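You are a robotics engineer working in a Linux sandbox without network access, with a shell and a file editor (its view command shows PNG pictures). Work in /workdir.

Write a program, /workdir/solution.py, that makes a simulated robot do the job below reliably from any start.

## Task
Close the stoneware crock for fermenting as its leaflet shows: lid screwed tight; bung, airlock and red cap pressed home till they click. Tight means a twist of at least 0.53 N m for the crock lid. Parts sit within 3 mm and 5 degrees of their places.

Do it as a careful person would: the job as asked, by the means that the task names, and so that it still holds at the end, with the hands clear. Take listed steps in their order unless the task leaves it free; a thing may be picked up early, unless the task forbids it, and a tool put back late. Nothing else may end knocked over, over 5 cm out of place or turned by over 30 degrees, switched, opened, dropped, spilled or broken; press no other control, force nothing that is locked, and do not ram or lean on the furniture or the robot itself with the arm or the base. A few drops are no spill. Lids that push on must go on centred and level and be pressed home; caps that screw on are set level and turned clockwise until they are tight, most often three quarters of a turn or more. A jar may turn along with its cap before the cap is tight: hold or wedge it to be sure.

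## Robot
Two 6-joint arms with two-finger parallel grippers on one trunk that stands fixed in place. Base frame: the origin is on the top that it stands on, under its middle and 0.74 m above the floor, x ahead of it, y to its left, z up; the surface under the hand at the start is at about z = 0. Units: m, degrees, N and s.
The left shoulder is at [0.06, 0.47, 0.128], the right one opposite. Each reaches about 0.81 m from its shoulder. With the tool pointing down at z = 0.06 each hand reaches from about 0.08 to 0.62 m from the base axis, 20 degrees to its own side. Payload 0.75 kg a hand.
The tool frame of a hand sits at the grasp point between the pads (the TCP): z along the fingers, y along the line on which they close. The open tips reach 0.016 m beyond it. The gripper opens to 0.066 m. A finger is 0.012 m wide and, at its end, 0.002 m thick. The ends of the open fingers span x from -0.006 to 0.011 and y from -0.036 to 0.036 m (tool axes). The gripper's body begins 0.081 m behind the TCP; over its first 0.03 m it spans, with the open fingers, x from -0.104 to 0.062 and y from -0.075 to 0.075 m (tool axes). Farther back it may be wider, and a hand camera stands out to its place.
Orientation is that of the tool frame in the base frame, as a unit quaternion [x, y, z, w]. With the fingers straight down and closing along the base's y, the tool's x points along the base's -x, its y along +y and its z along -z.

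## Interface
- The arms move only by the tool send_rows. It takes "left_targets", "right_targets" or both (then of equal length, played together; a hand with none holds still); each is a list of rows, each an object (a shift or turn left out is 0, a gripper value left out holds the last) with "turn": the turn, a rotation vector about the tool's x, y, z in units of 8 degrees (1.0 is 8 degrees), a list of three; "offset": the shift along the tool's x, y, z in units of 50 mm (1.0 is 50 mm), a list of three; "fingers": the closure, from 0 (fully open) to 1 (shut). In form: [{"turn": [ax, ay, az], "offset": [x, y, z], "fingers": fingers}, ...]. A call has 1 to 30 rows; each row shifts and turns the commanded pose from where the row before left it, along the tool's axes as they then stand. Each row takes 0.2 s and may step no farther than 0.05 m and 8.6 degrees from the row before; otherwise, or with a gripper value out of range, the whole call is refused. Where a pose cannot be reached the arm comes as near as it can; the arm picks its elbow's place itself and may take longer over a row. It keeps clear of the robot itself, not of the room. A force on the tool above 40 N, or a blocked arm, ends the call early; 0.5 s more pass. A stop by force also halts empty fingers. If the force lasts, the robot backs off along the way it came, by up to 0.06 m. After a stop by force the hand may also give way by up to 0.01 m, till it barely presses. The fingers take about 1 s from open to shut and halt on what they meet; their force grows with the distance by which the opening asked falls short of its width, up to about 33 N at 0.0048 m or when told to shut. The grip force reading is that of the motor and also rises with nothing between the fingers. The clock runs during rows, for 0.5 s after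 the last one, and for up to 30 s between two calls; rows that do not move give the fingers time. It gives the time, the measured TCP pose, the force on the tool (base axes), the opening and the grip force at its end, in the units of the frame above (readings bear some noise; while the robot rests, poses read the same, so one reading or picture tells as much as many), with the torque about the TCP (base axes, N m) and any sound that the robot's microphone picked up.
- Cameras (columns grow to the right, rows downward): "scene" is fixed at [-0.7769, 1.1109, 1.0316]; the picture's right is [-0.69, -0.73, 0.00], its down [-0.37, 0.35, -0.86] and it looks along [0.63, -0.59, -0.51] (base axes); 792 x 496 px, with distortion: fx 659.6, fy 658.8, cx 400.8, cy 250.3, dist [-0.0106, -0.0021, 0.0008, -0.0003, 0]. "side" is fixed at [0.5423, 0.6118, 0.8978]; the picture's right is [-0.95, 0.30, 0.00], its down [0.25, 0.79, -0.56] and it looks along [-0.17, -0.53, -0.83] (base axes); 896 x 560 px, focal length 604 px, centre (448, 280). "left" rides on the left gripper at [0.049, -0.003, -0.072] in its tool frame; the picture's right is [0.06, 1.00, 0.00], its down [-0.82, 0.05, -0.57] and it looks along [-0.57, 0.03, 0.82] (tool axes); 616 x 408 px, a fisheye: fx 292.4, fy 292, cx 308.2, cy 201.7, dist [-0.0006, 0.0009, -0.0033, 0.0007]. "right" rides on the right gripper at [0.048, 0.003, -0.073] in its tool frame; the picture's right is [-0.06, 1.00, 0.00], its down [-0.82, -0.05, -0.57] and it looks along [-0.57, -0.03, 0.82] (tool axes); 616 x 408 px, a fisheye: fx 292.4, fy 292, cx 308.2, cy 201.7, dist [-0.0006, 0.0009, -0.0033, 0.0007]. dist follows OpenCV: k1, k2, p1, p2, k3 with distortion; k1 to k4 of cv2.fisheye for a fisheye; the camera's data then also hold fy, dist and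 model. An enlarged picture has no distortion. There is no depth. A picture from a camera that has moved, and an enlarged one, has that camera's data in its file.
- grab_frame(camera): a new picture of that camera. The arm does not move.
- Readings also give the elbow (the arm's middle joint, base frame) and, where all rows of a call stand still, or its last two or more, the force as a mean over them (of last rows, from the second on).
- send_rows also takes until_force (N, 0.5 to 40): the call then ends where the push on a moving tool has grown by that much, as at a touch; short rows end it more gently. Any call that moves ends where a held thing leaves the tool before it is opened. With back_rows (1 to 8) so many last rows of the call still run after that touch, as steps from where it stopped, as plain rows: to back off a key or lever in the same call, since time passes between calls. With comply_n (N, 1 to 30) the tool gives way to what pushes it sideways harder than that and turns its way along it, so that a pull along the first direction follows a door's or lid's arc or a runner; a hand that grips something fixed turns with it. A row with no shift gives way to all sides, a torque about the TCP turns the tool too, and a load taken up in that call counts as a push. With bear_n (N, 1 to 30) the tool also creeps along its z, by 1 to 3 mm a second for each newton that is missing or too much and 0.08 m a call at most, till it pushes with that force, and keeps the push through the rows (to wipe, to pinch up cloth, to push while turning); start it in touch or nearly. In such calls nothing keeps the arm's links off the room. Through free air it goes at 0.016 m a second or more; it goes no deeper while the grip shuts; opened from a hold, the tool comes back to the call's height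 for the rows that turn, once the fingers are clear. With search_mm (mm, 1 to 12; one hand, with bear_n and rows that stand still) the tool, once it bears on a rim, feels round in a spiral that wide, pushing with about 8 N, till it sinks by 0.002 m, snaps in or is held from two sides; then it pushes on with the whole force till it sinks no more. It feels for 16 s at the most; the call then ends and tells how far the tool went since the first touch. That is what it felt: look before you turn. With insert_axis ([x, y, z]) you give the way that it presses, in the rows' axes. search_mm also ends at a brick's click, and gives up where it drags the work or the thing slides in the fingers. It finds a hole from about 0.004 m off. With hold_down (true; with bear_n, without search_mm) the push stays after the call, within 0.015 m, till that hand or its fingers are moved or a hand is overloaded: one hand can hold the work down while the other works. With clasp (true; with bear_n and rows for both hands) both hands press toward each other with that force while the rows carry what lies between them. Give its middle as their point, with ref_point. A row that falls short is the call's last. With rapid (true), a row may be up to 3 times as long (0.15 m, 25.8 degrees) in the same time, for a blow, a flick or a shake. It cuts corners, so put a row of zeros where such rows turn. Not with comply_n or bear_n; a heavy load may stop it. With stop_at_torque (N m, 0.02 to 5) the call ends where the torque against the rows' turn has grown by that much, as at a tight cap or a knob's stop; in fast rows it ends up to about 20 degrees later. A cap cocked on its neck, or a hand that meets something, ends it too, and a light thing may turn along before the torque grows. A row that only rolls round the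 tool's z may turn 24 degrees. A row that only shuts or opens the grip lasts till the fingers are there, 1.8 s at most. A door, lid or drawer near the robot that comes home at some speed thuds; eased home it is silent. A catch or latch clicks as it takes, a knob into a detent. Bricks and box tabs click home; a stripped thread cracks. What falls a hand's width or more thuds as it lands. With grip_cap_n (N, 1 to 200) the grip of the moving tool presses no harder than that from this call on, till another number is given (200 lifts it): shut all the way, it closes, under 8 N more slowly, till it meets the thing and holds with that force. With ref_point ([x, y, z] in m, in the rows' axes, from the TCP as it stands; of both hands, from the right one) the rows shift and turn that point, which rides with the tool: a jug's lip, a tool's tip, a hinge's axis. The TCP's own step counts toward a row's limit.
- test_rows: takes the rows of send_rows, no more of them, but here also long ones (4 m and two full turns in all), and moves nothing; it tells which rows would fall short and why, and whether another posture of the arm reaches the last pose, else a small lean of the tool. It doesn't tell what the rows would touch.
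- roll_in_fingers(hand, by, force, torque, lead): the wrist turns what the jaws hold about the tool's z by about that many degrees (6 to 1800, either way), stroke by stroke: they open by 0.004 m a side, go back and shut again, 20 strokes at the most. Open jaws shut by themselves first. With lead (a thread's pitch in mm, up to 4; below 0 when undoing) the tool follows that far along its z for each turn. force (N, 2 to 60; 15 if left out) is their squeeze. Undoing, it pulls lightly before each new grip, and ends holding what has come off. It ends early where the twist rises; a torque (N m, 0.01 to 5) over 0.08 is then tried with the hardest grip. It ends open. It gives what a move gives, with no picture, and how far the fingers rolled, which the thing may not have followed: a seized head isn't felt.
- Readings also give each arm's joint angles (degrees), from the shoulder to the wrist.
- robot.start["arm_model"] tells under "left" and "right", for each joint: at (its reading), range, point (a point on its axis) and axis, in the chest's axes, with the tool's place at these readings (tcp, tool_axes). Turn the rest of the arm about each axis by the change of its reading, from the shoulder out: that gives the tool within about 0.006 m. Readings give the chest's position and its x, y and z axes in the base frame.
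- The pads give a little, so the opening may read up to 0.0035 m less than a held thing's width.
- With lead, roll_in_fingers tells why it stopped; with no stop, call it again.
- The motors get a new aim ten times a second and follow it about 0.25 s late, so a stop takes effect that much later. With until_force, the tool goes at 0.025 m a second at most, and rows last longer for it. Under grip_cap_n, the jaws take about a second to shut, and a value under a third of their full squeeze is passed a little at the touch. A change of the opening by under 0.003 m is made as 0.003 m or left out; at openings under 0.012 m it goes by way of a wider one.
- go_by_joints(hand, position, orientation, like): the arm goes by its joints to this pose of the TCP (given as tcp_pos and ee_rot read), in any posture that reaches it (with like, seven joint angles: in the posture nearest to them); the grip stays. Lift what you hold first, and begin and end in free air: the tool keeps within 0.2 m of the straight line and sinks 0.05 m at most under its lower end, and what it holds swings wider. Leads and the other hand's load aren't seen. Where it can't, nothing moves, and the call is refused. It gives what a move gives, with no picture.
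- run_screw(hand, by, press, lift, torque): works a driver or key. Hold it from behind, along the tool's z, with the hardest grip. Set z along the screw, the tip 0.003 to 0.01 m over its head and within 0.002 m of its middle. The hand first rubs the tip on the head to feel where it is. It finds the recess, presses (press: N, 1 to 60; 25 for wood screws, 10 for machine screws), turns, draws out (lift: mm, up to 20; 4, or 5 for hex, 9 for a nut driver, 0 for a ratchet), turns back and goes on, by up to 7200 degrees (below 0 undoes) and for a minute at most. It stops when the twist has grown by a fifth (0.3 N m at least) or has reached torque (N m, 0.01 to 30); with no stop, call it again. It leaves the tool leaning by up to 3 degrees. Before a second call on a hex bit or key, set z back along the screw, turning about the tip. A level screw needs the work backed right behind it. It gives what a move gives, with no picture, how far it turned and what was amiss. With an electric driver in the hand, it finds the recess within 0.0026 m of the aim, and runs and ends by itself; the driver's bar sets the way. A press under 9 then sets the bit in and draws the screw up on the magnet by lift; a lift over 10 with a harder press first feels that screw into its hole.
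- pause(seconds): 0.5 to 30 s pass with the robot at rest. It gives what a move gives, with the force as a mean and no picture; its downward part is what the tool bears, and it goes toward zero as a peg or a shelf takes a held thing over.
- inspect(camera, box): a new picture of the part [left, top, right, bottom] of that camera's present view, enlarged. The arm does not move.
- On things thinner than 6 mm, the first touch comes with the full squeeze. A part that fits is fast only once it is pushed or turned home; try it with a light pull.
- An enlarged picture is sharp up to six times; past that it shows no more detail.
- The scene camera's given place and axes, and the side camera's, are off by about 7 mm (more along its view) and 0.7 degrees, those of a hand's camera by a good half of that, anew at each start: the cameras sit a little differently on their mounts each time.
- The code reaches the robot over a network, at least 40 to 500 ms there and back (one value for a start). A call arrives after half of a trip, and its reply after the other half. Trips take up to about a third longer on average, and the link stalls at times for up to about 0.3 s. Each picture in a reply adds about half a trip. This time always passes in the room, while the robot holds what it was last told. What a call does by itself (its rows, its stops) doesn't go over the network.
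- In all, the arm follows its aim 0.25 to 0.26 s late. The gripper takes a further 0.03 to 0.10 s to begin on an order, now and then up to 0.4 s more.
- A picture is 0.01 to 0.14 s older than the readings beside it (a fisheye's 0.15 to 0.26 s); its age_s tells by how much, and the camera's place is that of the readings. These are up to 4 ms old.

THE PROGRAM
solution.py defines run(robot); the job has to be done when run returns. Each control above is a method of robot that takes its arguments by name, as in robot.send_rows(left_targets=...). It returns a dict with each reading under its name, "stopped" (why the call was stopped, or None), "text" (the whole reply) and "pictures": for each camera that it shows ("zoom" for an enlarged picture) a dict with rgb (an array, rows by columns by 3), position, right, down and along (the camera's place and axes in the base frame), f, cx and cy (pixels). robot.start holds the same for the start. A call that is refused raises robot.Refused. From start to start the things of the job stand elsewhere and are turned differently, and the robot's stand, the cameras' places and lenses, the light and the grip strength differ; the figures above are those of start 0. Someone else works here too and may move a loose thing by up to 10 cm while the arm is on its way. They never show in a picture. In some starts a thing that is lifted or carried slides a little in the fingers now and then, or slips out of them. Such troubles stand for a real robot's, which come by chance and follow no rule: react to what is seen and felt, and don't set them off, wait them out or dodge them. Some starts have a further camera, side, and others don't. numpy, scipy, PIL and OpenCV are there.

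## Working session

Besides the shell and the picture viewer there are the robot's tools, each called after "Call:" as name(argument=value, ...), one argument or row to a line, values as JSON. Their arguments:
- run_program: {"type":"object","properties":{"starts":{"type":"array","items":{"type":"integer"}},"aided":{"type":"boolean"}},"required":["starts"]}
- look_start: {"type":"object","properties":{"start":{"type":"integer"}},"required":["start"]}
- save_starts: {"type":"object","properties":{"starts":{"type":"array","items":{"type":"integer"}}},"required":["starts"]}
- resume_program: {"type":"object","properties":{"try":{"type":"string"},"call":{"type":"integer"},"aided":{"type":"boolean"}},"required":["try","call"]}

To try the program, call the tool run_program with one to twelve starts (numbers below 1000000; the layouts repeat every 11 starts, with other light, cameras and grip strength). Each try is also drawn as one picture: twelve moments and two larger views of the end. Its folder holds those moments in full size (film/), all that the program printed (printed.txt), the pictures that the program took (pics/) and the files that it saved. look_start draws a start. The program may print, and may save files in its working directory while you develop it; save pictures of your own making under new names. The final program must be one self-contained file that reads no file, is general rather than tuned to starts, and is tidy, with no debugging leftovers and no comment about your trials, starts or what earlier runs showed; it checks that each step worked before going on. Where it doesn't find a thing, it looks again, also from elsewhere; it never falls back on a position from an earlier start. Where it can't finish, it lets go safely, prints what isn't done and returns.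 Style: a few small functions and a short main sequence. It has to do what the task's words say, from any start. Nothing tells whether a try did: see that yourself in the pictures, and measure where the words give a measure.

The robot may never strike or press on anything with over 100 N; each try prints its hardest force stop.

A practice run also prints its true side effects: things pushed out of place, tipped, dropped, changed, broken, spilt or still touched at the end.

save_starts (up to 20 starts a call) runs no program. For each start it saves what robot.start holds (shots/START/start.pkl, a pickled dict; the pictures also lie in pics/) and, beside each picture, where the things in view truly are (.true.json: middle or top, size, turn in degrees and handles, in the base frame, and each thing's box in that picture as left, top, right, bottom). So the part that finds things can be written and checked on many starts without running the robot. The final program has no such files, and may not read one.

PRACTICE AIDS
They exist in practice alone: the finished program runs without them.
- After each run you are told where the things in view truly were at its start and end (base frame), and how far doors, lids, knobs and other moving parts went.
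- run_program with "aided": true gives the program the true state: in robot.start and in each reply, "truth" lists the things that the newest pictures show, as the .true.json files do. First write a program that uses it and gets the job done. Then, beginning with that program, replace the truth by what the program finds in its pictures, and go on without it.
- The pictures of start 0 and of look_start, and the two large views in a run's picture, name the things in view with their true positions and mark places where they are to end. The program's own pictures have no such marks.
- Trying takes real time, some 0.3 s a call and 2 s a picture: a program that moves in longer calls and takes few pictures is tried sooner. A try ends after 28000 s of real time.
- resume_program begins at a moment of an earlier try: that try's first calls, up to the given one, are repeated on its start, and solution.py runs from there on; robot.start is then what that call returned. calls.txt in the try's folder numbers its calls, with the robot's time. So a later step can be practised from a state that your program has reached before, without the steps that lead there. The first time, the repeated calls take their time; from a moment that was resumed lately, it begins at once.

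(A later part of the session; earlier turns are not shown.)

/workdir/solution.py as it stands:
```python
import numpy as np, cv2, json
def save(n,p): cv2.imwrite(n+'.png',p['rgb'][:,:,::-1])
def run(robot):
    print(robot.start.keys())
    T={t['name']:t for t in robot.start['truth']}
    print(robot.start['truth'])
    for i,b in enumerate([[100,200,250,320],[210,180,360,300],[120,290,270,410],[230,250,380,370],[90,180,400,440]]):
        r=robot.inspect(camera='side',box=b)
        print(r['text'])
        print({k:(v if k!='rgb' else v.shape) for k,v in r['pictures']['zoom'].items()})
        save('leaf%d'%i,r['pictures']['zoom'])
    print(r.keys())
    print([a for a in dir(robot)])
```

Call:
run_program(
  starts=[2],
  aided=true,
)

```text
start 2: the program ran to its end; ended at 2 s after 5 calls; force stops 0; side effects: none; picture: runs/002_start2/film.png
truly, at the start (base frame, m): stoneware crock middle [0.317, 0.052, 0.081], turned -101.0 degrees; glass weight middle [0.133, -0.003, 0.017], turned -94.0 degrees; rubber seal middle [0.392, 0.225, 0.015], turned -95.0 degrees; airlock float middle [0.269, 0.236, 0.015], turned 114.0 degrees; crock lid middle [0.492, -0.2, 0.022], turned 113.0 degrees; rubber bung middle [0.203, -0.095, 0.013], turned -107.0 degrees; airlock middle [0.378, -0.389, 0.017], turned -93.0 degrees; airlock cap middle [0.19, -0.307, 0.006], turned 90.0 degrees; airlock holder middle [0.25, -0.18, 0.013], turned -90.0 degrees; seal rest middle [0.392, 0.225, 0.006], turned -95.0 degrees; fermenting crock leaflet middle [0.578, 0.346, 0.133], turned -90.0 degrees; light switch rocker middle [0.684, 0.15, 0.453], turned to 7.0 degrees (shut -7.0, open 7.0)
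truly, at the end (base frame, m): stoneware crock middle [0.317, 0.052, 0.081], turned -101.0 degrees; glass weight middle [0.133, -0.003, 0.017], turned -94.0 degrees; rubber seal middle [0.392, 0.225, 0.015], turned -95.0 degrees; airlock float middle [0.269, 0.236, 0.015], turned 114.0 degrees; crock lid middle [0.492, -0.2, 0.022], turned 113.0 degrees; rubber bung middle [0.203, -0.095, 0.013], turned -107.0 degrees; airlock middle [0.378, -0.389, 0.017], turned -93.0 degrees; airlock cap middle [0.19, -0.307, 0.006], turned 90.0 degrees; airlock holder middle [0.25, -0.18, 0.013], turned -90.0 degrees; seal rest middle [0.392, 0.225, 0.006], turned -95.0 degrees; fermenting crock leaflet middle [0.578, 0.346, 0.133], turned -90.0 degrees; light switch rocker middle [0.684, 0.15, 0.453], turned to 7.0 degrees (shut -7.0, open 7.0)
truly, parts that move: light switch rocker turns from -7 (shut) to 7 (open) degrees: 7 at the start, 7 to 7 on the way, 7 at the end
 'tilt': 0, 'foot_top_z': [0.0, 0.012]}, {'name': 'fermenting crock leaflet', 'centre': [0.578, 0.346, 0.133], 'size': [0.42, 0.193, 0.265], 'yaw': -90.0, 'tilt': 0, 'foot_top_z': [0.0, 0.265]}, {'name': 'light switch rocker', 'centre': [0.684, 0.15, 0.453], 'handles': [[0.684, 0.15, 0.433]], 'moves': 'turns', 'axis': [0.0, -1.0, 0.0], 'pivot': [0.685, 0.15, 0.453], 'now': 7.0, 'shut_open': [-7.0, 7.0]}]
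4.67 times; it has an f, cx and cy of its own
{'position': array([-0.4811,  0.7883,  0.9231]), 'right': array([-0.6535, -0.757 ,  0.    ]), 'down': array([-0.4254,  0.3672, -0.8272]), 'along': array([ 0.6261, -0.5405, -0.562 ]), 'f': 3590.0, 'cx': 1722.0, 'cy': 373.3, 'age_s': 0.103, 'rgb': (560, 896, 3)}
4.67 times; it has an f, cx and cy of its own
{'position': array([-0.4811,  0.7883,  0.9231]), 'right': array([-0.6535, -0.757 ,  0.    ]), 'down': array([-0.4254,  0.3672, -0.8272]), 'along': array([ 0.6261, -0.5405, -0.562 ]), 'f': 3590.0, 'cx': 1208.7, 'cy': 466.7, 'age_s': 0.108, 'rgb': (560, 896, 3)}
4.67 times; it has an f, cx and cy of its own
{'position': array([-0.4811,  0.7883,  0.9231]), 'right': array([-0.6535, -0.757 ,  0.    ]), 'down': array([-0.4254,  0.3672, -0.8272]), 'along': array([ 0.6261, -0.5405, -0.562 ]), 'f': 3590.0, 'cx': 1628.7, 'cy': -46.7, 'age_s': 0.095, 'rgb': (560, 896, 3)}
4.67 times; it has an f, cx and cy of its own
{'position': array([-0.4811,  0.7883,  0.9231]), 'right': array([-0.6535, -0.757 ,  0.    ]), 'down': array([-0.4254,  0.3672, -0.8272]), 'along': array([ 0.6261, -0.5405, -0.562 ]), 'f': 3590.0, 'cx': 1115.3, 'cy': 140.0, 'age_s': 0.113, 'rgb': (560, 896, 3)}
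2.15 times; it has an f, cx and cy of its own
{'position': array([-0.4811,  0.7883,  0.9231]), 'right': array([-0.6535, -0.757 ,  0.    ]), 'down': array([-0.4254,  0.3672, -0.8272]), 'along': array([ 0.6261, -0.5405, -0.562 ]), 'f': 1656.9, 'cx': 885.2, 'cy': 215.4, 'age_s': 0.098, 'rgb': (560, 896, 3)}
dict_keys(['stopped', 'text', '2.15 times; it has an f, cx and cy of its own', 'truth', 'pictures'])
['Refused', '__class__', '__delattr__', '__dict__', '__dir__', '__doc__', '__eq__', '__firstlineno__', '__format__', '__ge__', '__getattr__', '__getattribute__', '__getstate__', '__gt__', '__hash__', '__init__', '__init_subclass__', '__le__', '__lt__', '__module__', '__ne__', '__new__', '__reduce__', '__reduce_ex__', '__repr__', '__setattr__', '__sizeof__', '__static_attributes__', '__str__', '__subclasshook__', '__weakref__', '_answer', '_n', 'start']
```

```bash
cd /workdir; ls -R runs/002_start2
```

```text
runs/002_start2:
calls.txt
film
film.png
leaf0.png
leaf1.png
leaf2.png
leaf3.png
leaf4.png
pics
printed.txt
solution.py

runs/002_start2/film:
00_0s.png
01_0s.png
02_0s.png
03_0s.png
04_0s.png
05_0s.png
06_2s.png
07_2s.png
08_2s.png
09_2s.png
10_2s.png
11_2s.png

runs/002_start2/pics:
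000_left.json
000_left.png
000_right.json
000_right.png
000_scene.json
000_scene.png
000_side.json
000_side.png
001_zoom.json
001_zoom.png
002_zoom.json
002_zoom.png
003_zoom.json
003_zoom.png
004_zoom.json
004_zoom.png
005_zoom.json
005_zoom.png
```

View /workdir/runs/002_start2/leaf4.png

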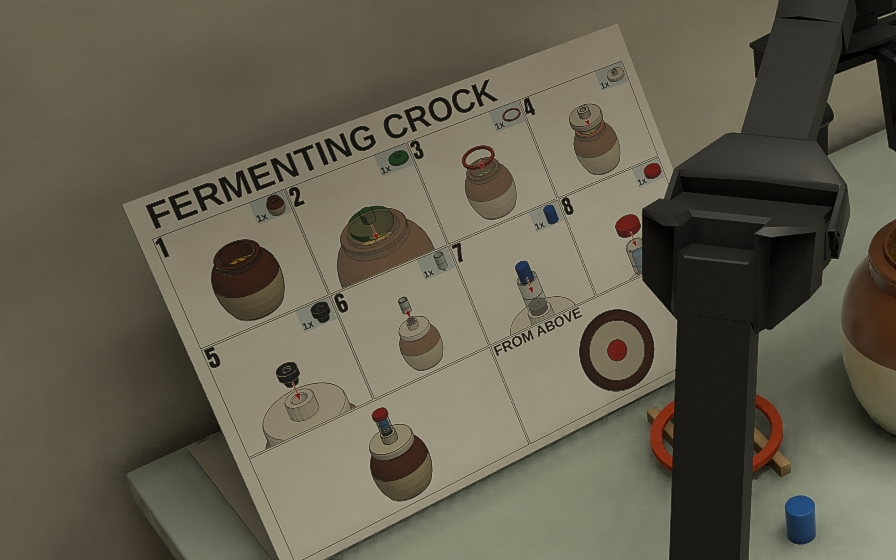

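Call:
look_start(
  start=6,
)

```text
t: 0.0
left_tcp_pos: [0.2797, 0.0789, 0.2777]
left_ee_rot: [0.0, 1.0, 0.005, -0.003]
left_wrist_force: [-0.6, 0.2, 0.2]
left_torque: [0.05, 0.0, 0.0]
left_opening: 0.066
left_grasp_force: 0.0
left_joint angles: [60.7, 21.6, 0.0, 50.5, 0.0, 108.6, 60.7]
left_elbow: [0.141, 0.3261, 0.3848]
right_tcp_pos: [0.2998, -0.1892, 0.2777]
right_ee_rot: [-0.001, 1.0, -0.005, -0.004]
right_wrist_force: [0.8, 0.7, 0.0]
right_torque: [0.03, -0.01, -0.01]
right_opening: 0.066
right_grasp_force: 0.1
right_joint angles: [49.5, 3.3, 0.0, 76.5, 0.0, 101.0, 49.4]
right_elbow: [0.1099, -0.412, 0.424]
chest position: [-0.0001, 0.0001, 0.1278]
chest axes: [[1.0, 0.0004, 0.0], [-0.0004, 1.0, 0.0], [0.0, 0.0, 1.0]]
pictures: runs/003_start6/pics/000_scene.png, runs/003_start6/pics/000_right.png, runs/003_start6/pics/000_left.png, runs/003_start6/pics/000_side.png
```

```bash
cd /workdir; python3 - <<'E'
import cv2,numpy as np
ims=[cv2.imread(f'runs/002_start2/leaf{s}.png') for s in range(4)]
im=np.vstack([np.hstack(ims[:2]),np.hstack(ims[2:])])
im=np.clip(im*1.5,0,255).astype(np.uint8)
cv2.imwrite('pics/leaf.png',im)
E
```

```text
(no output)
```

View /workdir/pics/leaf.png

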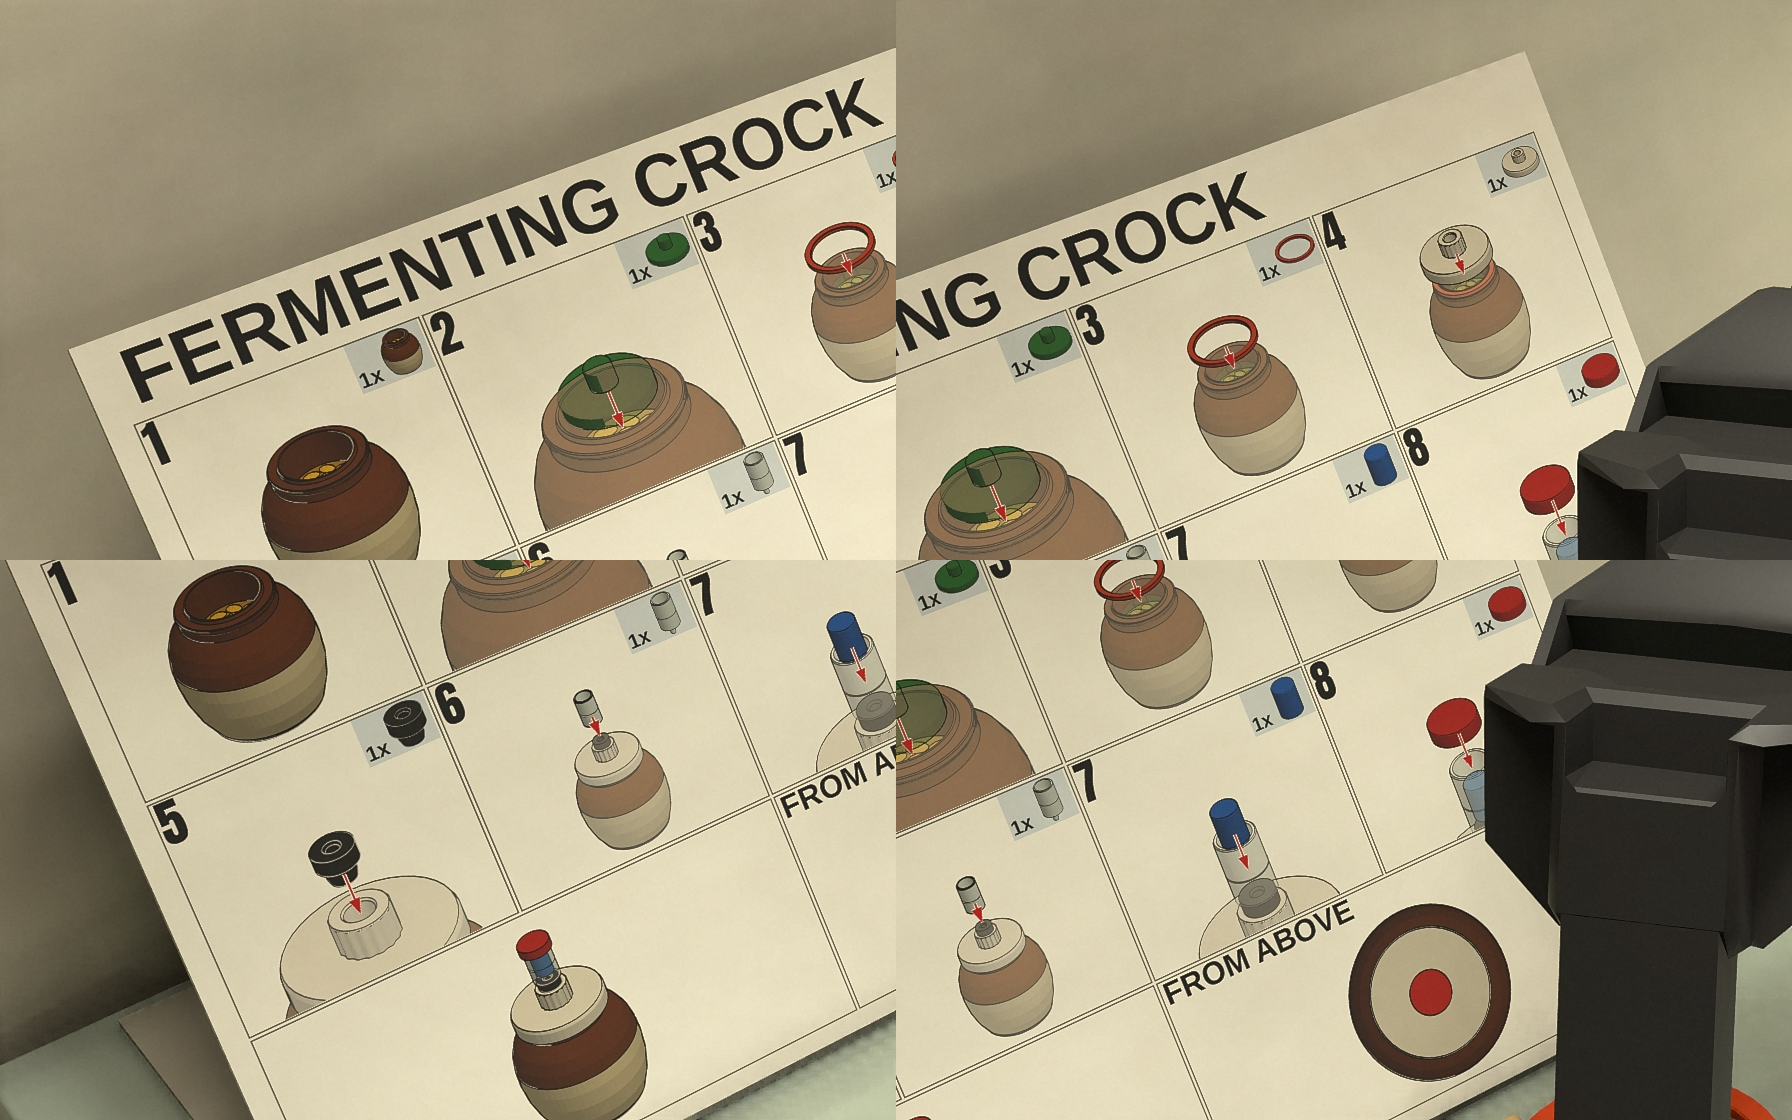

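View /workdir/runs/002_start2/film.png

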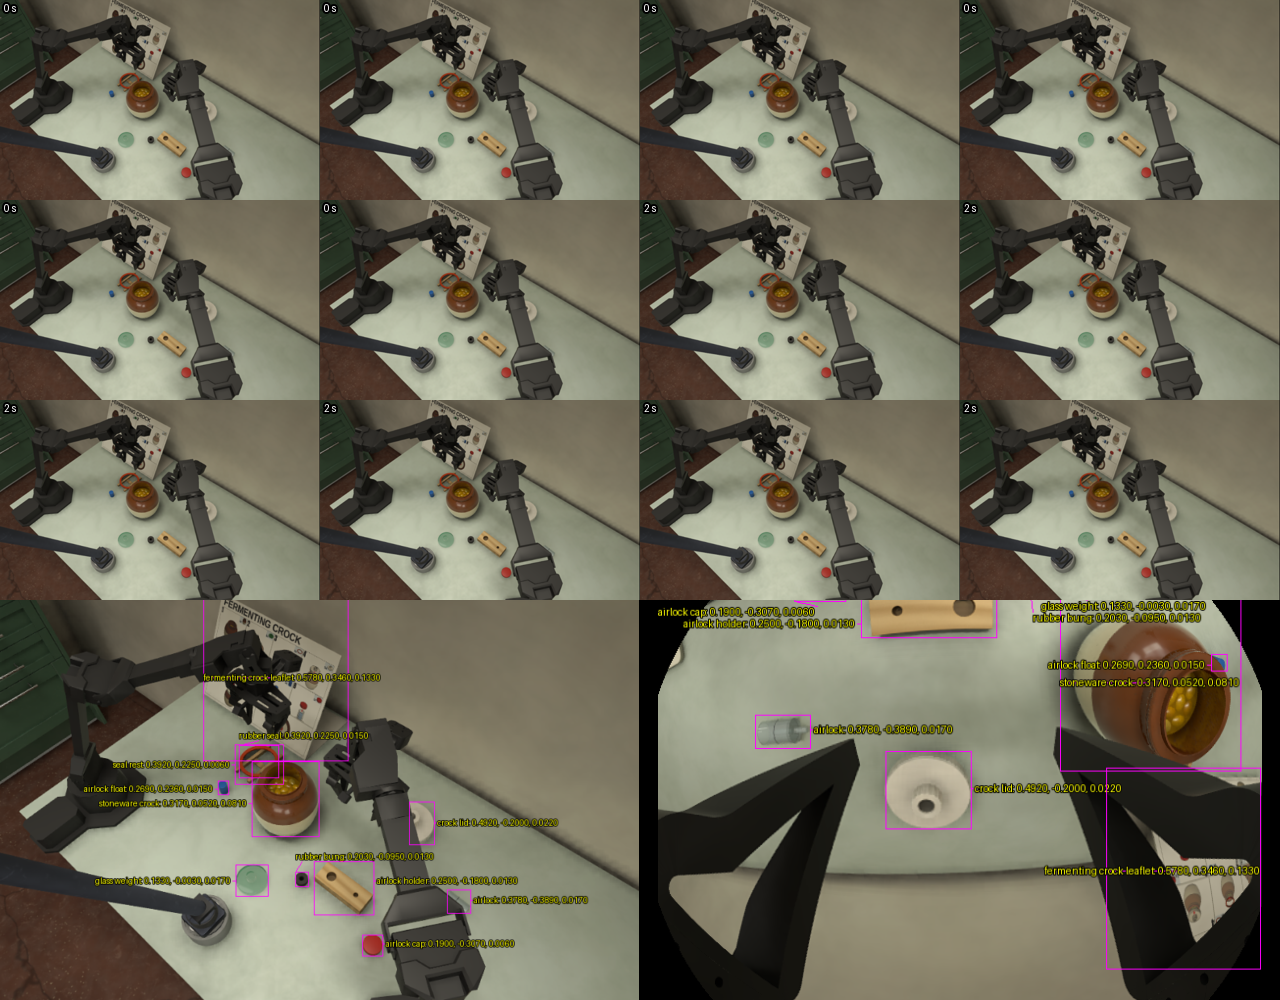

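```bash
cd /workdir; python3 - <<'E'
import pickle,numpy as np
for s in range(20):
    d=pickle.load(open(f'shots/{s}/start.pkl','rb'))
    m=d['arm_model']
    P=d['pictures']
    print(s,m['left']['point'][1],m['right']['point'][1],d['chest position'],np.round(d['left_tcp_pos'],2),np.round(d['right_tcp_pos'],2),[(k,p['rgb'].shape[:2],p['f']) for k,p in P.items() if k!='right'],P['left'].get('model'),np.round(P['scene']['position'],2))
E
mkdir -p dev; cat > dev/base.py <<'E'
import numpy as np, cv2, time, pickle
from scipy.spatial.transform import Rotation as Rot

def rv(v): return Rot.from_rotvec(v).as_matrix()
def logr(R): return Rot.from_matrix(R).as_rotvec()
def pose(R, p):
    T = np.eye(4); T[:3, :3] = R; T[:3, 3] = p; return T
SH = {'left': np.array([.06, .47, .128]), 'right': np.array([.06, -.47, .128])}
def tool(yaw, tilt):
    R0 = np.diag([-1., 1, -1])
    return rv([0, 0, np.radians(yaw)]) @ rv([0, -np.radians(tilt), 0]) @ R0
def azim(h, p): return np.degrees(np.arctan2(p[1] - SH[h][1], p[0] - SH[h][0]))
class Log:
    def __init__(s, robot):
        s.r = robot; s.log = []; s.last = dict(robot.start); s.n = 0
        s.log.append(('start', {}, s.strip(robot.start)))
    def strip(s, r):
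        r = dict(r)
        if r.get('pictures'): r['pictures'] = {k: {a: b for a, b in p.items() if a != 'rgb'} for k, p in r['pictures'].items()}
        return r
    def __call__(s, name, **kw):
        t = time.time(); r = getattr(s.r, name)(**kw); s.n += 1
        s.last.update(r); rr = s.strip(r); rr['n'] = s.n; rr['wall'] = time.time() - t
        s.log.append((name, kw, rr)); return r
    def save(s): pickle.dump(s.log, open('log.pkl', 'wb'))
    def T(s, h): return pose(Rot.from_quat(s.last[h + '_ee_rot']).as_matrix(), s.last[h + '_tcp_pos'])
def rows_between(A, B, step=.03, turn=7, fingers=None):
    w = logr(A[:3, :3].T @ B[:3, :3]); d = B[:3, 3] - A[:3, 3]
    n = int(max(1, np.ceil(np.linalg.norm(d) / step), np.ceil(np.degrees(np.linalg.norm(w)) / turn)))
    rows = []
    for i in range(n):
        R = A[:3, :3] @ rv(w * i / n)
        rows.append({'turn': (np.degrees(w) / n / 8).tolist(), 'offset': (R.T @ d / n / .05).tolist()})
        if fingers is not None: rows[-1]['fingers'] = fingers
    return rows
E
cat > dev/e1.py <<'E'
def run(robot):
    L = Log(robot)
    h='right'
    C = L.T(h)
    def show(tag, r):
        T=L.T(h); print(tag, 't',r.get('t'), 'wall %.1f'%L.log[-1][2]['wall'], list(r.get('pictures',{}) or []), 'meas-cmd', np.round((T[:3,3]-C[:3,3])*1000,1), np.round(np.degrees(logr(T[:3,:3]@C[:3,:3].T)),2), r.get(h+'_wrist_force'), r.get(h+'_torque'), r.get(h+'_joint angles'), r['stopped'])
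    def go(B, **kw):
        nonlocal C
        rows = rows_between(C, B); C = B
        r = L('send_rows', **{h+'_targets': rows}, **kw); show('go', r); return r
    r=L('send_rows', right_targets=[{}]); show('zero', r); print(r['text']); print(r.keys())
    r=L('send_rows', right_targets=[{}]); show('zero', r)
    p=np.array([.3,-.25,.2])
    go(pose(tool(azim(h,p),10),p))
    r=L('pause',seconds=1); show('pause',r); print(r['text'])
    for d in [[0,0,-.002]]*4+[[0,0,.002]]*4+[[.002,0,0]]*3+[[-.002,0,0]]*3:
        B=C.copy(); B[:3,3]+=d; go(B)
    r=L('grab_frame',camera='right'); print(r['text'], r.keys(), L.log[-1][2]['wall'])
    r=L('inspect',camera='right',box=[208,100,408,300]); print(r['text'], L.log[-1][2])
    r=L('test_rows',right_targets=[{'offset':[-8,0,0]}]); print(r['text'])
    B=pose(tool(azim(h,p),30),p+[.05,0,0]);C=B
    r=L('go_by_joints',hand=h,position=B[:3,3].tolist(),orientation=Rot.from_matrix(B[:3,:3]).as_quat().tolist()); show('gbj',r); print(r['text'])
    r=L('send_rows', right_targets=[{}]); show('zero', r)
    L.save()
E
cat dev/base.py dev/e1.py > solution.py
```

```text
0 [0.06, 0.47, 0.0] [0.06, -0.47, 0.0] [0.0001, 0.0002, 0.1279] [0.28 0.09 0.28] [ 0.33 -0.12  0.28] [('scene', (496, 792), 659.6), ('left', (408, 616), 292.4), ('side', (560, 896), 603.7)] fisheye [-0.78  1.11  1.03]
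1 [0.06, 0.47, 0.0] [0.06, -0.47, 0.0] [-0.0, 0.0, 0.128] [0.33 0.13 0.28] [ 0.3  -0.19  0.28] [('scene', (496, 792), 659.6), ('left', (408, 616), 292.4), ('side', (560, 896), 769.3)] fisheye [-0.58 -0.8   1.47]
2 [0.06, 0.47, 0.0] [0.06, -0.47, 0.0] [-0.0, 0.0, 0.1281] [0.33 0.12 0.28] [ 0.31 -0.17  0.28] [('scene', (496, 792), 548.6), ('left', (408, 616), 292.4), ('side', (560, 896), 769.3)] fisheye [-0.08 -0.39  0.98]
3 [0.06, 0.47, 0.0] [0.06, -0.47, 0.0] [-0.0002, 0.0001, 0.128] [0.26 0.13 0.3 ] [ 0.27 -0.09  0.28] [('scene', (496, 792), 659.6), ('left', (408, 616), 292.4), ('side', (560, 896), 557.1)] fisheye [-0.4   0.8   1.53]
4 [0.06, 0.47, 0.0] [0.06, -0.47, 0.0] [0.0002, -0.0, 0.1281] [0.28 0.06 0.28] [ 0.29 -0.21  0.28] [('scene', (496, 792), 659.6), ('left', (408, 616), 292.4), ('side', (560, 896), 769.3)] fisheye [-0.58  1.08  1.22]
5 [0.06, 0.47, 0.0] [0.06, -0.47, 0.0] [0.0001, 0.0002, 0.1279] [0.28 0.08 0.28] [ 0.31 -0.18  0.32] [('scene', (496, 792), 585.1), ('left', (408, 616), 292.4), ('side', (560, 896), 503.2)] fisheye [-0.17  0.42  0.97]
6 [0.06, 0.47, 0.0] [0.06, -0.47, 0.0] [-0.0001, 0.0001, 0.1278] [0.28 0.08 0.28] [ 0.3  -0.19  0.28] [('scene', (496, 792), 515.5), ('left', (408, 616), 292.4), ('side', (560, 896), 769.3)] fisheye [ 0.41 -0.68  0.85]
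7 [0.06, 0.47, 0.0] [0.06, -0.47, 0.0] [-0.0, 0.0004, 0.1283] [0.33 0.14 0.28] [ 0.33 -0.12  0.28] [('scene', (496, 792), 659.6), ('left', (408, 616), 292.4), ('side', (560, 896), 619.4)] fisheye [-0.61  0.99  1.26]
8 [0.06, 0.47, 0.0] [0.06, -0.47, 0.0] [0.0, -0.0, 0.1281] [0.33 0.13 0.28] [ 0.27 -0.09  0.28] [('scene', (496, 792), 659.6), ('left', (408, 616), 292.4), ('side', (560, 896), 769.3)] fisheye [-0.41  0.78  1.12]
9 [0.06, 0.47, 0.0] [0.06, -0.47, 0.0] [-0.0001, 0.0, 0.128] [0.28 0.07 0.28] [ 0.28 -0.22  0.3 ] [('scene', (496, 792), 659.6), ('left', (408, 616), 292.4), ('side', (560, 896), 769.3)] fisheye [-0.34  0.78  1.11]
10 [0.06, 0.47, 0.0] [0.06, -0.47, 0.0] [0.0, -0.0001, 0.128] [0.29 0.05 0.28] [ 0.34 -0.29  0.28] [('scene', (496, 792), 543.7), ('left', (408, 616), 292.4), ('side', (560, 896), 769.3)] fisheye [ 0.4  -0.75  0.73]
11 [0.06, 0.47, 0.0] [0.06, -0.47, 0.0] [0.0, -0.0, 0.1282] [0.33 0.12 0.28] [ 0.26 -0.14  0.31] [('scene', (496, 792), 659.6), ('left', (408, 616), 292.4), ('side', (560, 896), 615.8)] fisheye [-0.42  0.91  0.89]
12 [0.06, 0.47, 0.0] [0.06, -0.47, 0.0] [0.0002, -0.0, 0.128] [0.33 0.14 0.28] [ 0.3  -0.19  0.28] [('scene', (496, 792), 623.9), ('left', (408, 616), 292.4), ('side', (560, 896), 769.3)] fisheye [-0.08  0.5   0.99]
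13 [0.06, 0.47, 0.0] [0.06, -0.47, 0.0] [-0.0001, -0.0, 0.1281] [0.28 0.08 0.28] [ 0.31 -0.17  0.28] [('scene', (496, 792), 659.6), ('left', (408, 616), 292.4), ('side', (560, 896), 489.3)] fisheye [-0.38  0.77  1.03]
14 [0.06, 0.47, 0.0] [0.06, -0.47, 0.0] [0.0001, 0.0001, 0.128] [0.27 0.1  0.28] [ 0.27 -0.1   0.28] [('scene', (496, 792), 659.6), ('left', (408, 616), 292.4), ('side', (560, 896), 769.3)] fisheye [0.6  1.02 0.99]
15 [0.06, 0.47, 0.0] [0.06, -0.47, 0.0] [-0.0001, 0.0001, 0.1279] [0.29 0.05 0.28] [ 0.32 -0.16  0.28] [('scene', (496, 792), 659.6), ('left', (408, 616), 292.4), ('side', (560, 896), 724.8)] fisheye [-0.08  0.69  1.26]
16 [0.06, 0.47, 0.0] [0.06, -0.47, 0.0] [0.0001, -0.0002, 0.128] [0.29 0.04 0.28] [ 0.36 -0.28  0.28] [('scene', (496, 792), 415.9), ('left', (408, 616), 292.4), ('side', (560, 896), 691.7)] fisheye [0.59 0.49 0.99]
17 [0.06, 0.47, 0.0] [0.06, -0.47, 0.0] [-0.0001, -0.0, 0.128] [0.33 0.12 0.28] [ 0.31 -0.18  0.31] [('scene', (496, 792), 659.6), ('left', (408, 616), 292.4), ('side', (560, 896), 590.1)] fisheye [-0.48  1.    1.37]
18 [0.06, 0.47, 0.0] [0.06, -0.47, 0.0] [0.0001, -0.0001, 0.1279] [0.28 0.09 0.28] [ 0.3  -0.18  0.28] [('scene', (496, 792), 659.6), ('left', (408, 616), 292.4), ('side', (560, 896), 573.5)] fisheye [-0.21 -0.66  1.15]
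19 [0.06, 0.47, 0.0] [0.06, -0.47, 0.0] [-0.0001, 0.0001, 0.1279] [0.31 0.17 0.28] [ 0.27 -0.09  0.3 ] [('scene', (496, 792), 626.6), ('left', (408, 616), 292.4), ('side', (560, 896), 769.3)] fisheye [-0.36 -0.54  0.74]
```

Call:
run_program(
  starts=[0],
  aided=true,
)

```text
start 0: the program ran to its end; ended at 22 s after 23 calls; force stops 0; side effects: none; picture: runs/004_start0/film.png
truly, at the start (base frame, m): stoneware crock middle [0.383, -0.006, 0.081], turned 117.0 degrees; glass weight middle [0.311, 0.204, 0.017], turned -52.0 degrees; rubber seal middle [0.443, 0.199, 0.015], turned -86.0 degrees; airlock float middle [0.135, 0.081, 0.015], turned -169.0 degrees; crock lid middle [0.497, -0.24, 0.022], turned -92.0 degrees; rubber bung middle [0.376, -0.419, 0.013], turned -7.0 degrees; airlock middle [0.168, -0.018, 0.017], turned 145.0 degrees; airlock cap middle [0.275, -0.345, 0.006], turned 10.0 degrees; airlock holder middle [0.3, -0.23, 0.013], turned -90.0 degrees; seal rest middle [0.443, 0.199, 0.006], turned -86.0 degrees; fermenting crock leaflet middle [0.633, 0.255, 0.133], turned -88.0 degrees
truly, at the end (base frame, m): stoneware crock middle [0.383, -0.006, 0.081], turned 117.0 degrees; glass weight middle [0.311, 0.204, 0.017], turned -52.0 degrees; rubber seal middle [0.443, 0.199, 0.015], turned -86.0 degrees; airlock float middle [0.135, 0.081, 0.015], turned -169.0 degrees; crock lid middle [0.497, -0.24, 0.022], turned -92.0 degrees; rubber bung middle [0.376, -0.419, 0.013], turned -7.0 degrees; airlock middle [0.168, -0.018, 0.017], turned 145.0 degrees; airlock cap middle [0.275, -0.345, 0.006], turned 10.0 degrees; airlock holder middle [0.3, -0.23, 0.013], turned -90.0 degrees; seal rest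 middle [0.443, 0.199, 0.006], turned -86.0 degrees; fermenting crock leaflet middle [0.633, 0.255, 0.133], turned -88.0 degrees
-169.0, 'tilt': 0, 'foot_top_z': [0.0, 0.03]}, {'name': 'crock lid', 'centre': [0.497, -0.24, 0.022], 'size': [0.119, 0.119, 0.044], 'yaw': -92.0, 'tilt': 0, 'foot_top_z': [0.0, 0.044]}, {'name': 'rubber bung', 'centre': [0.376, -0.419, 0.013], 'size': [0.029, 0.029, 0.026], 'yaw': -7.0, 'tilt': 0, 'foot_top_z': [0.0, 0.026]}, {'name': 'airlock', 'centre': [0.168, -0.018, 0.017], 'size': [0.035, 0.035, 0.074], 'yaw': 145.0, 'tilt': 91, 'foot_top_z': [-0.001, 0.035]}, {'name': 'airlock cap', 'centre': [0.275, -0.345, 0.006], 'size': [0.042, 0.042, 0.012], 'yaw': 10.0, 'tilt': 0, 'foot_top_z': [0.0, 0.012]}, {'name': 'airlock holder', 'centre': [0.3, -0.23, 0.013], 'size': [0.13, 0.05, 0.026], 'yaw': -90.0, 'tilt': 0, 'foot_top_z': [0.0, 0.026]}, {'name': 'seal rest', 'centre': [0.443, 0.199, 0.006], 'size': [0.062, 0.125, 0.012], 'yaw': -86.0, 'tilt': 0, 'foot_top_z': [0.0, 0.012]}, {'name': 'fermenting crock leaflet', 'centre': [0.633, 0.255, 0.133], 'size': [0.42, 0.193, 0.265], 'yaw': -88.0, 'tilt': 0, 'foot_top_z': [0.0, 0.265]}], 'pictures': {'zoom': {'position': array([ 0.2563, -0.2884,  0.2629]), 'right': array([-0.6263,  0.7794,  0.0161]), 'down': array([0.5588, 0.4344, 0.7064]), 'along': array([ 0.5436,  0.4515, -0.7076]), 'f': 827.6, 'cx': 308.6, 'cy': 313.5, 'age_s': 0.21}}, 'n': 20, 'wall': 1.3956379890441895}
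right hand would fall short: row 1 (row 1: the arm is stretched; short by 0.165 m and 0.0 degrees; no clear posture reaches the last pose from here)
gbj t 21.2 wall 1.2 [] meas-cmd [  0.    1.7 -10.7] [-1.37  1.9   0.07] [5.8, 4.2, 2.0] [-0.18, 0.13, 0.02] [35.4, -14.9, 0.0, 117.8, 4.6, 49.7, -9.3] None
t: 21.2
left_tcp_pos: [0.275, 0.0923, 0.2774]
left_ee_rot: [-0.001, 1.0, 0.006, -0.004]
left_wrist_force: [0.5, 1.9, -0.9]
left_torque: [0.04, -0.01, 0.02]
left_opening: 0.066
left_grasp_force: 0.1
left_joint angles: [60.3, 17.9, 0.0, 56.3, 0.0, 106.6, 60.4]
left_elbow: [0.1339, 0.341, 0.395]
right_tcp_pos: [0.35, -0.2483, 0.1893]
right_ee_rot: [-0.352, 0.905, 0.089, 0.222]
right_wrist_force: [5.8, 4.2, 2.0]
right_torque: [-0.18, 0.13, 0.02]
right_opening: 0.066
right_grasp_force: 0.1
right_joint angles: [35.4, -14.9, 0.0, 117.8, 4.6, 49.7, -9.3]
right_elbow: [0.044, -0.481, 0.4331]
chest position: [0.0001, 0.0002, 0.1279]
chest axes: [[1.0, 0.0, 0.0], [0.0, 1.0, 0.0], [0.0, 0.0, 1.0]]
zero t 22.1 wall 0.7 [] meas-cmd [  0.2   0.5 -10.5] [-1.22  1.42  0.21] [6.3, 5.0, 1.2] [-0.16, 0.18, 0.03] [35.3, -15.2, 0.0, 118.2, 4.7, 49.2, -9.6] None
```

```bash
cd /workdir; d=$(ls -d runs/* | tail -1); cut -c1-330 $d/printed.txt; ls $d/pics | head -30; head -5 $d/calls.txt | cut -c1-200
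```

```text
zero t 0.9 wall 0.9 [] meas-cmd [ 0.1 -0.1 -0.9] [-0.   -0.   -0.11] [4.0, 6.1, 5.9] [-0.14, 0.18, 0.0] [52.0, 20.2, 0.0, 52.8, 0.0, 107.5, 51.8] None
t: 0.9
left_tcp_pos: [0.275, 0.0928, 0.277]
left_ee_rot: [-0.001, 1.0, 0.007, -0.004]
left_wrist_force: [-5.0, 7.2, -6.1]
left_mean force: [-4.54, 7.04, -6.02]
left_torque: [-0.13, -0.14, 0.02]
left_opening: 0.066
left_grasp_force: 0.1
left_joint angles: [60.3, 17.8, 0.0, 56.5, 0.0, 106.6, 60.3]
left_elbow: [0.1332, 0.3411, 0.3949]
right_tcp_pos: [0.334, -0.1201, 0.2766]
right_ee_rot: [-0.001, 1.0, -0.004, -0.003]
right_wrist_force: [4.0, 6.1, 5.9]
right_mean force: [4.25, 5.03, 4.86]
right_torque: [-0.14, 0.18, 0.0]
right_opening: 0.066
right_grasp_force: 0.0
right_joint angles: [52.0, 20.2, 0.0, 52.8, 0.0, 107.5, 51.8]
right_elbow: [0.1579, -0.3439, 0.3891]
right joints allow a turn about the tool's z of: [120.0, -220.0]
chest position: [0.0001, 0.0002, 0.1279]
chest axes: [[1.0, 0.0, 0.0], [0.0, 1.0, 0.0], [0.0, 0.0, 1.0]]
dict_keys(['stopped', 'text', 't', 'left_tcp_pos', 'left_ee_rot', 'left_wrist_force', 'left_mean force', 'left_torque', 'left_opening', 'left_grasp_force', 'left_joint angles', 'left_elbow', 'right_tcp_pos', 'right_ee_rot', 'right_wrist_force', 'right_mean force', 'right_torque', 'right_opening', 'right_grasp_force', 'right_join
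zero t 1.8 wall 0.9 [] meas-cmd [ 0.1 -0.2 -1. ] [-0.   -0.   -0.11] [4.2, 5.9, 4.6] [-0.13, 0.19, -0.01] [52.0, 20.2, 0.0, 52.9, 0.0, 107.5, 51.8] None
go t 4.0 wall 1.9 [] meas-cmd [ 1.3  1.3 -2. ] [-0.37  0.51 -0.29] [4.5, 4.1, 2.3] [-0.13, 0.13, -0.04] [42.5, -11.7, 0.0, 109.2, 0.1, 73.2, 0.2] None
pause t 5.8 wall 1.4 [] meas-cmd [ 0.4  0.3 -3. ] [-0.27  0.55 -0.28] [4.6, 4.6, 1.8] [-0.14, 0.14, -0.01] [42.4, -11.9, 0.0, 109.6, 0.2, 73.0, 0.1] None
t: 5.8
left_tcp_pos: [0.2751, 0.0926, 0.2773]
left_ee_rot: [-0.001, 1.0, 0.006, -0.003]
left_wrist_force: [-0.9, 3.2, -1.1]
left_mean force: [-1.2, 1.59, -1.07]
left_torque: [0.01, -0.06, 0.01]
left_opening: 0.066
left_grasp_force: 0.2
left_joint angles: [60.3, 17.8, 0.0, 56.4, 0.0, 106.6, 60.3]
left_elbow: [0.1332, 0.3411, 0.3949]
right_tcp_pos: [0.3004, -0.2497, 0.197]
right_ee_rot: [-0.359, 0.93, 0.031, 0.076]
right_wrist_force: [4.6, 4.6, 1.8]
right_mean force: [4.79, 5.33, 2.41]
right_torque: [-0.14, 0.14, -0.01]
right_opening: 0.066
right_grasp_force: 0.1
right_joint angles: [42.4, -11.9, 0.0, 109.6, 0.2, 73.0, 0.1]
right_elbow: [0.0571, -0.4731, 0.4341]
chest position: [0.0001, 0.0002, 0.1279]
chest axes: [[1.0, 0.0, 0.0], [0.0, 1.0, 0.0], [0.0, 0.0, 1.0]]
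go t 6.7 wall 1.8 [] meas-cmd [ 0.6  0.5 -2.3] [-0.08  0.38 -0.28] [5.4, 4.0, 2.9] [-0.16, 0.12, -0.02] [42.4, -12.0, 0.0, 109.9, 0.2, 72.6, 0.1] None
go t 7.6 wall 0.9 [] meas-cmd [ 0.8  0.4 -1.7] [-0.08  0.38 -0.28] [4.8, 3.0, 1.5] [-0.17, 0.16, 0.0] [42.4, -12.0, 0.0, 110.1, 0.2, 72.2, 0.1] None
go t 8.6 wall 0.8 [] meas-cmd [ 1.1  0.6 -0.8] [-0.03  0.28 -0.28] [4.0, 3.5, 1.6] [-0.18, 0.14, -0.02] [42.4, -12.0, 0.0, 110.4, 0.2, 71.8, 0.1] None
go t 9.5 wall 0.9 [] meas-cmd [ 1.   0.7 -0.1] [ 0.12  0.2  -0.23] [3.4, 3.8, 3.2] [-0.19, 0.12, 0.01] [42.4, -12.0, 0.0, 110.7, 0.2, 71.4, 0.1] None
go t 10.4 wall 0.9 [] meas-cmd [ 0.8  0.6 -2.4] [ 0.12  0.2  -0.23] [4.3, 3.7, -0.1] [0.09, -0.14, -0.01] [42.4, -12.0, 0.0, 110.8, 0.2, 71.4, 0.1] None
go t 11.4 wall 0.9 [] meas-cmd [-0.1 -0.3 -4.5] [-0.08  0.38 -0.28] [1.5, 1.4, -3.0] [0.16, -0.16, 0.03] [42.4, -12.0, 0.0, 110.7, 0.2, 71.8, 0.1] None
go t 12.4 wall 1.5 [] meas-cmd [-0.8 -0.8 -5.8] [-0.31  0.66 -0.28] [0.6, 0.4, -4.2] [0.12, -0.17, -0.01] [42.4, -12.1, 0.0, 110.6, 0.2, 72.2, 0.1] None
go t 13.3 wall 0.8 [] meas-cmd [-0.8 -0.9 -6. ] [-0.31  0.66 -0.28] [1.0, 0.7, -5.1] [0.16, -0.17, -0.02] [42.4, -12.1, 0.0, 110.3, 0.2, 72.6, 0.1] None
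go t 14.2 wall 0.8 [] meas-cmd [-2.  -0.4 -4.5] [-0.22  0.45 -0.28] [-2.0, 0.0, -3.4] [0.12, -0.19, -0.01] [42.3, -12.1, 0.0, 110.0, 0.2, 72.7, 0.0] None
go t 15.2 wall 0.8 [] meas-cmd [-2.2 -1.4 -3.2] [-0.12  0.48 -0.13] [-1.1, -0.3, -3.6] [0.02, -0.13, 0.01] [42.0, -12.1, 0.0, 109.8, 0.2, 72.7, -0.4] None
go t 16.1 wall 0.7 [] meas-cmd [-2.5 -1.2 -0.9] [ 0.19 -0.01 -0.14] [-2.4, -2.7, -4.1] [0.04, -0.13, 0.02] [41.8, -12.1, 0.0, 109.4, 0.3, 72.7, -0.7] None
go t 17.1 wall 0.9 [] meas-cmd [-0.4 -1.1 -0.7] [ 0.19 -0.01 -0.14] [-0.1, 1.3, -1.3] [-0.02, -0.07, 0.02] [41.8, -12.1, 0.0, 109.4, 0.3, 72.7, -0.7] None
go t 18.0 wall 1.6 [] meas-cmd [ 1.5 -1.1 -0.7] [ 0.19 -0.01 -0.14] [3.4, 3.1, 1.3] [0.02, -0.05, 0.02] [41.8, -12.2, 0.0, 109.4, 0.3, 72.7, -0.7] None
go t 18.9 wall 0.9 [] meas-cmd [ 1.9 -0.2 -1.6] [ 0.18  0.35 -0.22] [5.4, 3.3, 1.3] [0.02, 0.0, 0.01] [42.1, -12.2, 0.0, 109.6, 0.3, 72.7, -0.2] None
taken dict_keys(['stopped', 'text', 'taken', 'truth', 'pictures']) 1.842374563217163
2.83 times; it has an f, cx and cy of its own {'stopped': None, 'text': '2.83 times; it has an f, cx and cy of its own', '2.83 times; it has an f, cx and cy of its own': '', 'truth': [{'name': 'stoneware crock', 'centre': [0.383, -0.006, 0.081], 'size': [0.16, 0.16, 0.162], 'yaw': 117.0, 'tilt': 0, 'foot_top_z': [0.0, 0.162]}, {
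right hand would fall short: row 1 (row 1: the arm is stretched; short by 0.165 m and 0.0 degrees; no clear posture reaches the last pose from here)
gbj t 21.2 wall 1.2 [] meas-cmd [  0.    1.7 -10.7] [-1.37  1.9   0.07] [5.8, 4.2, 2.0] [-0.18, 0.13, 0.02] [35.4, -14.9, 0.0, 117.8, 4.6, 49.7, -9.3] None
t: 21.2
left_tcp_pos: [0.275, 0.0923, 0.2774]
left_ee_rot: [-0.001, 1.0, 0.006, -0.004]
left_wrist_force: [0.5, 1.9, -0.9]
left_torque: [0.04, -0.01, 0.02]
left_opening: 0.066
left_grasp_force: 0.1
left_joint angles: [60.3, 17.9, 0.0, 56.3, 0.0, 106.6, 60.4]
left_elbow: [0.1339, 0.341, 0.395]
right_tcp_pos: [0.35, -0.2483, 0.1893]
right_ee_rot: [-0.352, 0.905, 0.089, 0.222]
right_wrist_force: [5.8, 4.2, 2.0]
right_torque: [-0.18, 0.13, 0.02]
right_opening: 0.066
right_grasp_force: 0.1
right_joint angles: [35.4, -14.9, 0.0, 117.8, 4.6, 49.7, -9.3]
right_elbow: [0.044, -0.481, 0.4331]
chest position: [0.0001, 0.0002, 0.1279]
chest axes: [[1.0, 0.0, 0.0], [0.0, 1.0, 0.0], [0.0, 0.0, 1.0]]
zero t 22.1 wall 0.7 [] meas-cmd [  0.2   0.5 -10.5] [-1.22  1.42  0.21] [6.3, 5.0, 1.2] [-0.16, 0.18, 0.03] [35.3, -15.2, 0.0, 118.2, 4.7, 49.2, -9.6] None
000_left.json
000_left.png
000_right.json
000_right.png
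000_scene.json
000_scene.png
000_side.json
000_side.png
022_right.json
022_right.png
023_zoom.json
023_zoom.png
1 0.9 s send_rows
2 1.8 s send_rows
3 4.0 s send_rows
4 5.8 s pause
5 6.7 s send_rows
```

```bash
cd /workdir; cat >> dev/base.py <<'E'
def project(P, X):
    Xc = (np.atleast_2d(X) - P['position']) @ np.array([P['right'], P['down'], P['along']]).T
    return project_c(P, Xc)
def project_c(P, Xc):
    fy = P.get('fy', P['f'])
    if P.get('model') == 'fisheye':
        r = np.hypot(Xc[:, 0], Xc[:, 1]) + 1e-12; th = np.arctan2(r, Xc[:, 2]); k = P['dist']
        s = th * (1 + k[0] * th**2 + k[1] * th**4 + k[2] * th**6 + k[3] * th**8) / r
    else:
        s = 1 / Xc[:, 2]
    return np.c_[P['cx'] + P['f'] * Xc[:, 0] * s, P['cy'] + fy * Xc[:, 1] * s]
E
cat > dev/e2.py <<'E'
def run(robot):
    L = Log(robot)
    TR={t['name']:np.array(t['centre']) for t in robot.start['truth']}
    C={h:L.T(h) for h in SH}
    def go(h,B,fingers=None):
        rows = rows_between(C[h], B,fingers=fingers)+[{}]; C[h] = B
        r = L('send_rows', **{h+'_targets': rows})
        if r['stopped']: print(r['stopped'])
    def up(h,z):
        B=C[h].copy(); B[2,3]=max(z,B[2,3]); go(h,B)
    def view(h,p,e,D,rad,tag,dyaw=0):
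        R=tool(azim(h,p)+dyaw,55-e); along=R@[-.57,0,.82]
        tcp=p-along*(D-.087)
        B=pose(R,tcp); go(h,B)
        P=L('grab_frame',camera=h)['pictures'][h]; L.log[-1][2]['tag']=tag
        cv2.imwrite(f'{tag}_f.png',P['rgb'][:,:,::-1])
        c=project(P,p)[0]; w=292*(rad+.02)/D
        Z=L('inspect',camera=h,box=[int(c[0]-w),int(max(c[1]-w,0)),int(c[0]+w),int(min(c[1]+w,408))])['pictures']['zoom']; L.log[-1][2]['tag']=tag
        cv2.imwrite(f'{tag}_z.png',Z['rgb'][:,:,::-1])
    go('left',pose(tool(-50,0),[.25,.25,.25]))
    for h,n,rad in [('right','crock lid',.06),('right','rubber bung',.015),('right','airlock cap',.021),('right','airlock holder',.065),('right','airlock',.037),('left','airlock float',.015),('left','glass weight',.037),('left','rubber seal',.06)]:
        p=TR[n]; t=n.split()[-1]
        if n=='airlock float': go('right',pose(tool(30,0),[.3,-.3,.25]))
        view(h,p,60,.2,rad,t+'0')
        view(h,p,30,.17+rad/2,rad,t+'1')
        if n in('rubber bung','glass weight','crock lid'): view(h,p,15,.22,rad,t+'2')
        up(h,.16)
    p=TR['stoneware crock']+[0,0,.075]
    up('left',.25)
    view('left',p,45,.2,.055,'crock0')
    view('left',p,15,.22,.055,'crock1')
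    up('left',.25)
    go('left',pose(tool(-50,0),[.25,.25,.25]))
    view('right',p,55,.24,.055,'crock2')
    view('right',p,2,.24,.055,'crock3')
    L.save()
E
cat dev/base.py dev/e2.py > solution.py
```

```text
(no output)
```

Call:
run_program(
  starts=[0],
  aided=true,
)

```text
start 0: the program ran to its end; ended at 89 s after 82 calls; force stops 0; side effects: none; picture: runs/005_start0/film.png
truly, at the start (base frame, m): stoneware crock middle [0.383, -0.006, 0.081], turned 117.0 degrees; glass weight middle [0.311, 0.204, 0.017], turned -52.0 degrees; rubber seal middle [0.443, 0.199, 0.015], turned -86.0 degrees; airlock float middle [0.135, 0.081, 0.015], turned -169.0 degrees; crock lid middle [0.497, -0.24, 0.022], turned -92.0 degrees; rubber bung middle [0.376, -0.419, 0.013], turned -7.0 degrees; airlock middle [0.168, -0.018, 0.017], turned 145.0 degrees; airlock cap middle [0.275, -0.345, 0.006], turned 10.0 degrees; airlock holder middle [0.3, -0.23, 0.013], turned -90.0 degrees; seal rest middle [0.443, 0.199, 0.006], turned -86.0 degrees; fermenting crock leaflet middle [0.633, 0.255, 0.133], turned -88.0 degrees
truly, at the end (base frame, m): stoneware crock middle [0.383, -0.006, 0.081], turned 117.0 degrees; glass weight middle [0.301, 0.256, 0.017], turned -57.0 degrees; rubber seal middle [0.443, 0.199, 0.015], turned -86.0 degrees; airlock float middle [0.135, 0.081, 0.015], turned -169.0 degrees; crock lid middle [0.497, -0.24, 0.022], turned -92.0 degrees; rubber bung middle [0.376, -0.419, 0.013], turned -7.0 degrees; airlock middle [0.168, -0.018, 0.017], turned 145.0 degrees; airlock cap middle [0.275, -0.345, 0.006], turned 10.0 degrees; airlock holder middle [0.3, -0.23, 0.013], turned -90.0 degrees; seal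 rest middle [0.443, 0.199, 0.006], turned -86.0 degrees; fermenting crock leaflet middle [0.633, 0.255, 0.133], turned -88.0 degrees
```

```bash
cd /workdir; cat > dev/mont.py <<'E'
import sys,cv2,numpy as np,os
def mont(files,out,cols=4,w=400,h=None,gain=1):
    ims=[]
    for f in files:
        im=cv2.imread(f) if isinstance(f,str) else f
        hh=h or w
        s=min(w/im.shape[1],hh/im.shape[0]); im=cv2.resize(im,None,fx=s,fy=s,interpolation=cv2.INTER_AREA if s<1 else cv2.INTER_CUBIC)
        c=np.zeros((hh,w,3),np.uint8); c[:im.shape[0],:im.shape[1]]=np.clip(im[:hh,:w]*float(gain),0,255)
        if isinstance(f,str): cv2.putText(c,os.path.basename(f)[:-4],(3,14),0,.5,(0,255,255),1)
        ims.append(c)
    while len(ims)%cols: ims.append(np.zeros_like(ims[0]))
    cv2.imwrite(out,np.vstack([np.hstack(ims[i:i+cols]) for i in range(0,len(ims),cols)]))
if __name__=='__main__':
    mont(sys.argv[4:],'/workdir/pics/m.png',int(sys.argv[1]),int(sys.argv[2]),int(sys.argv[3]))
E
d=$(ls -d runs/* | tail -1); echo $d; cd $d; python3 ../../dev/mont.py 5 380 380 *_z.png
```

```text
runs/005_start0
```

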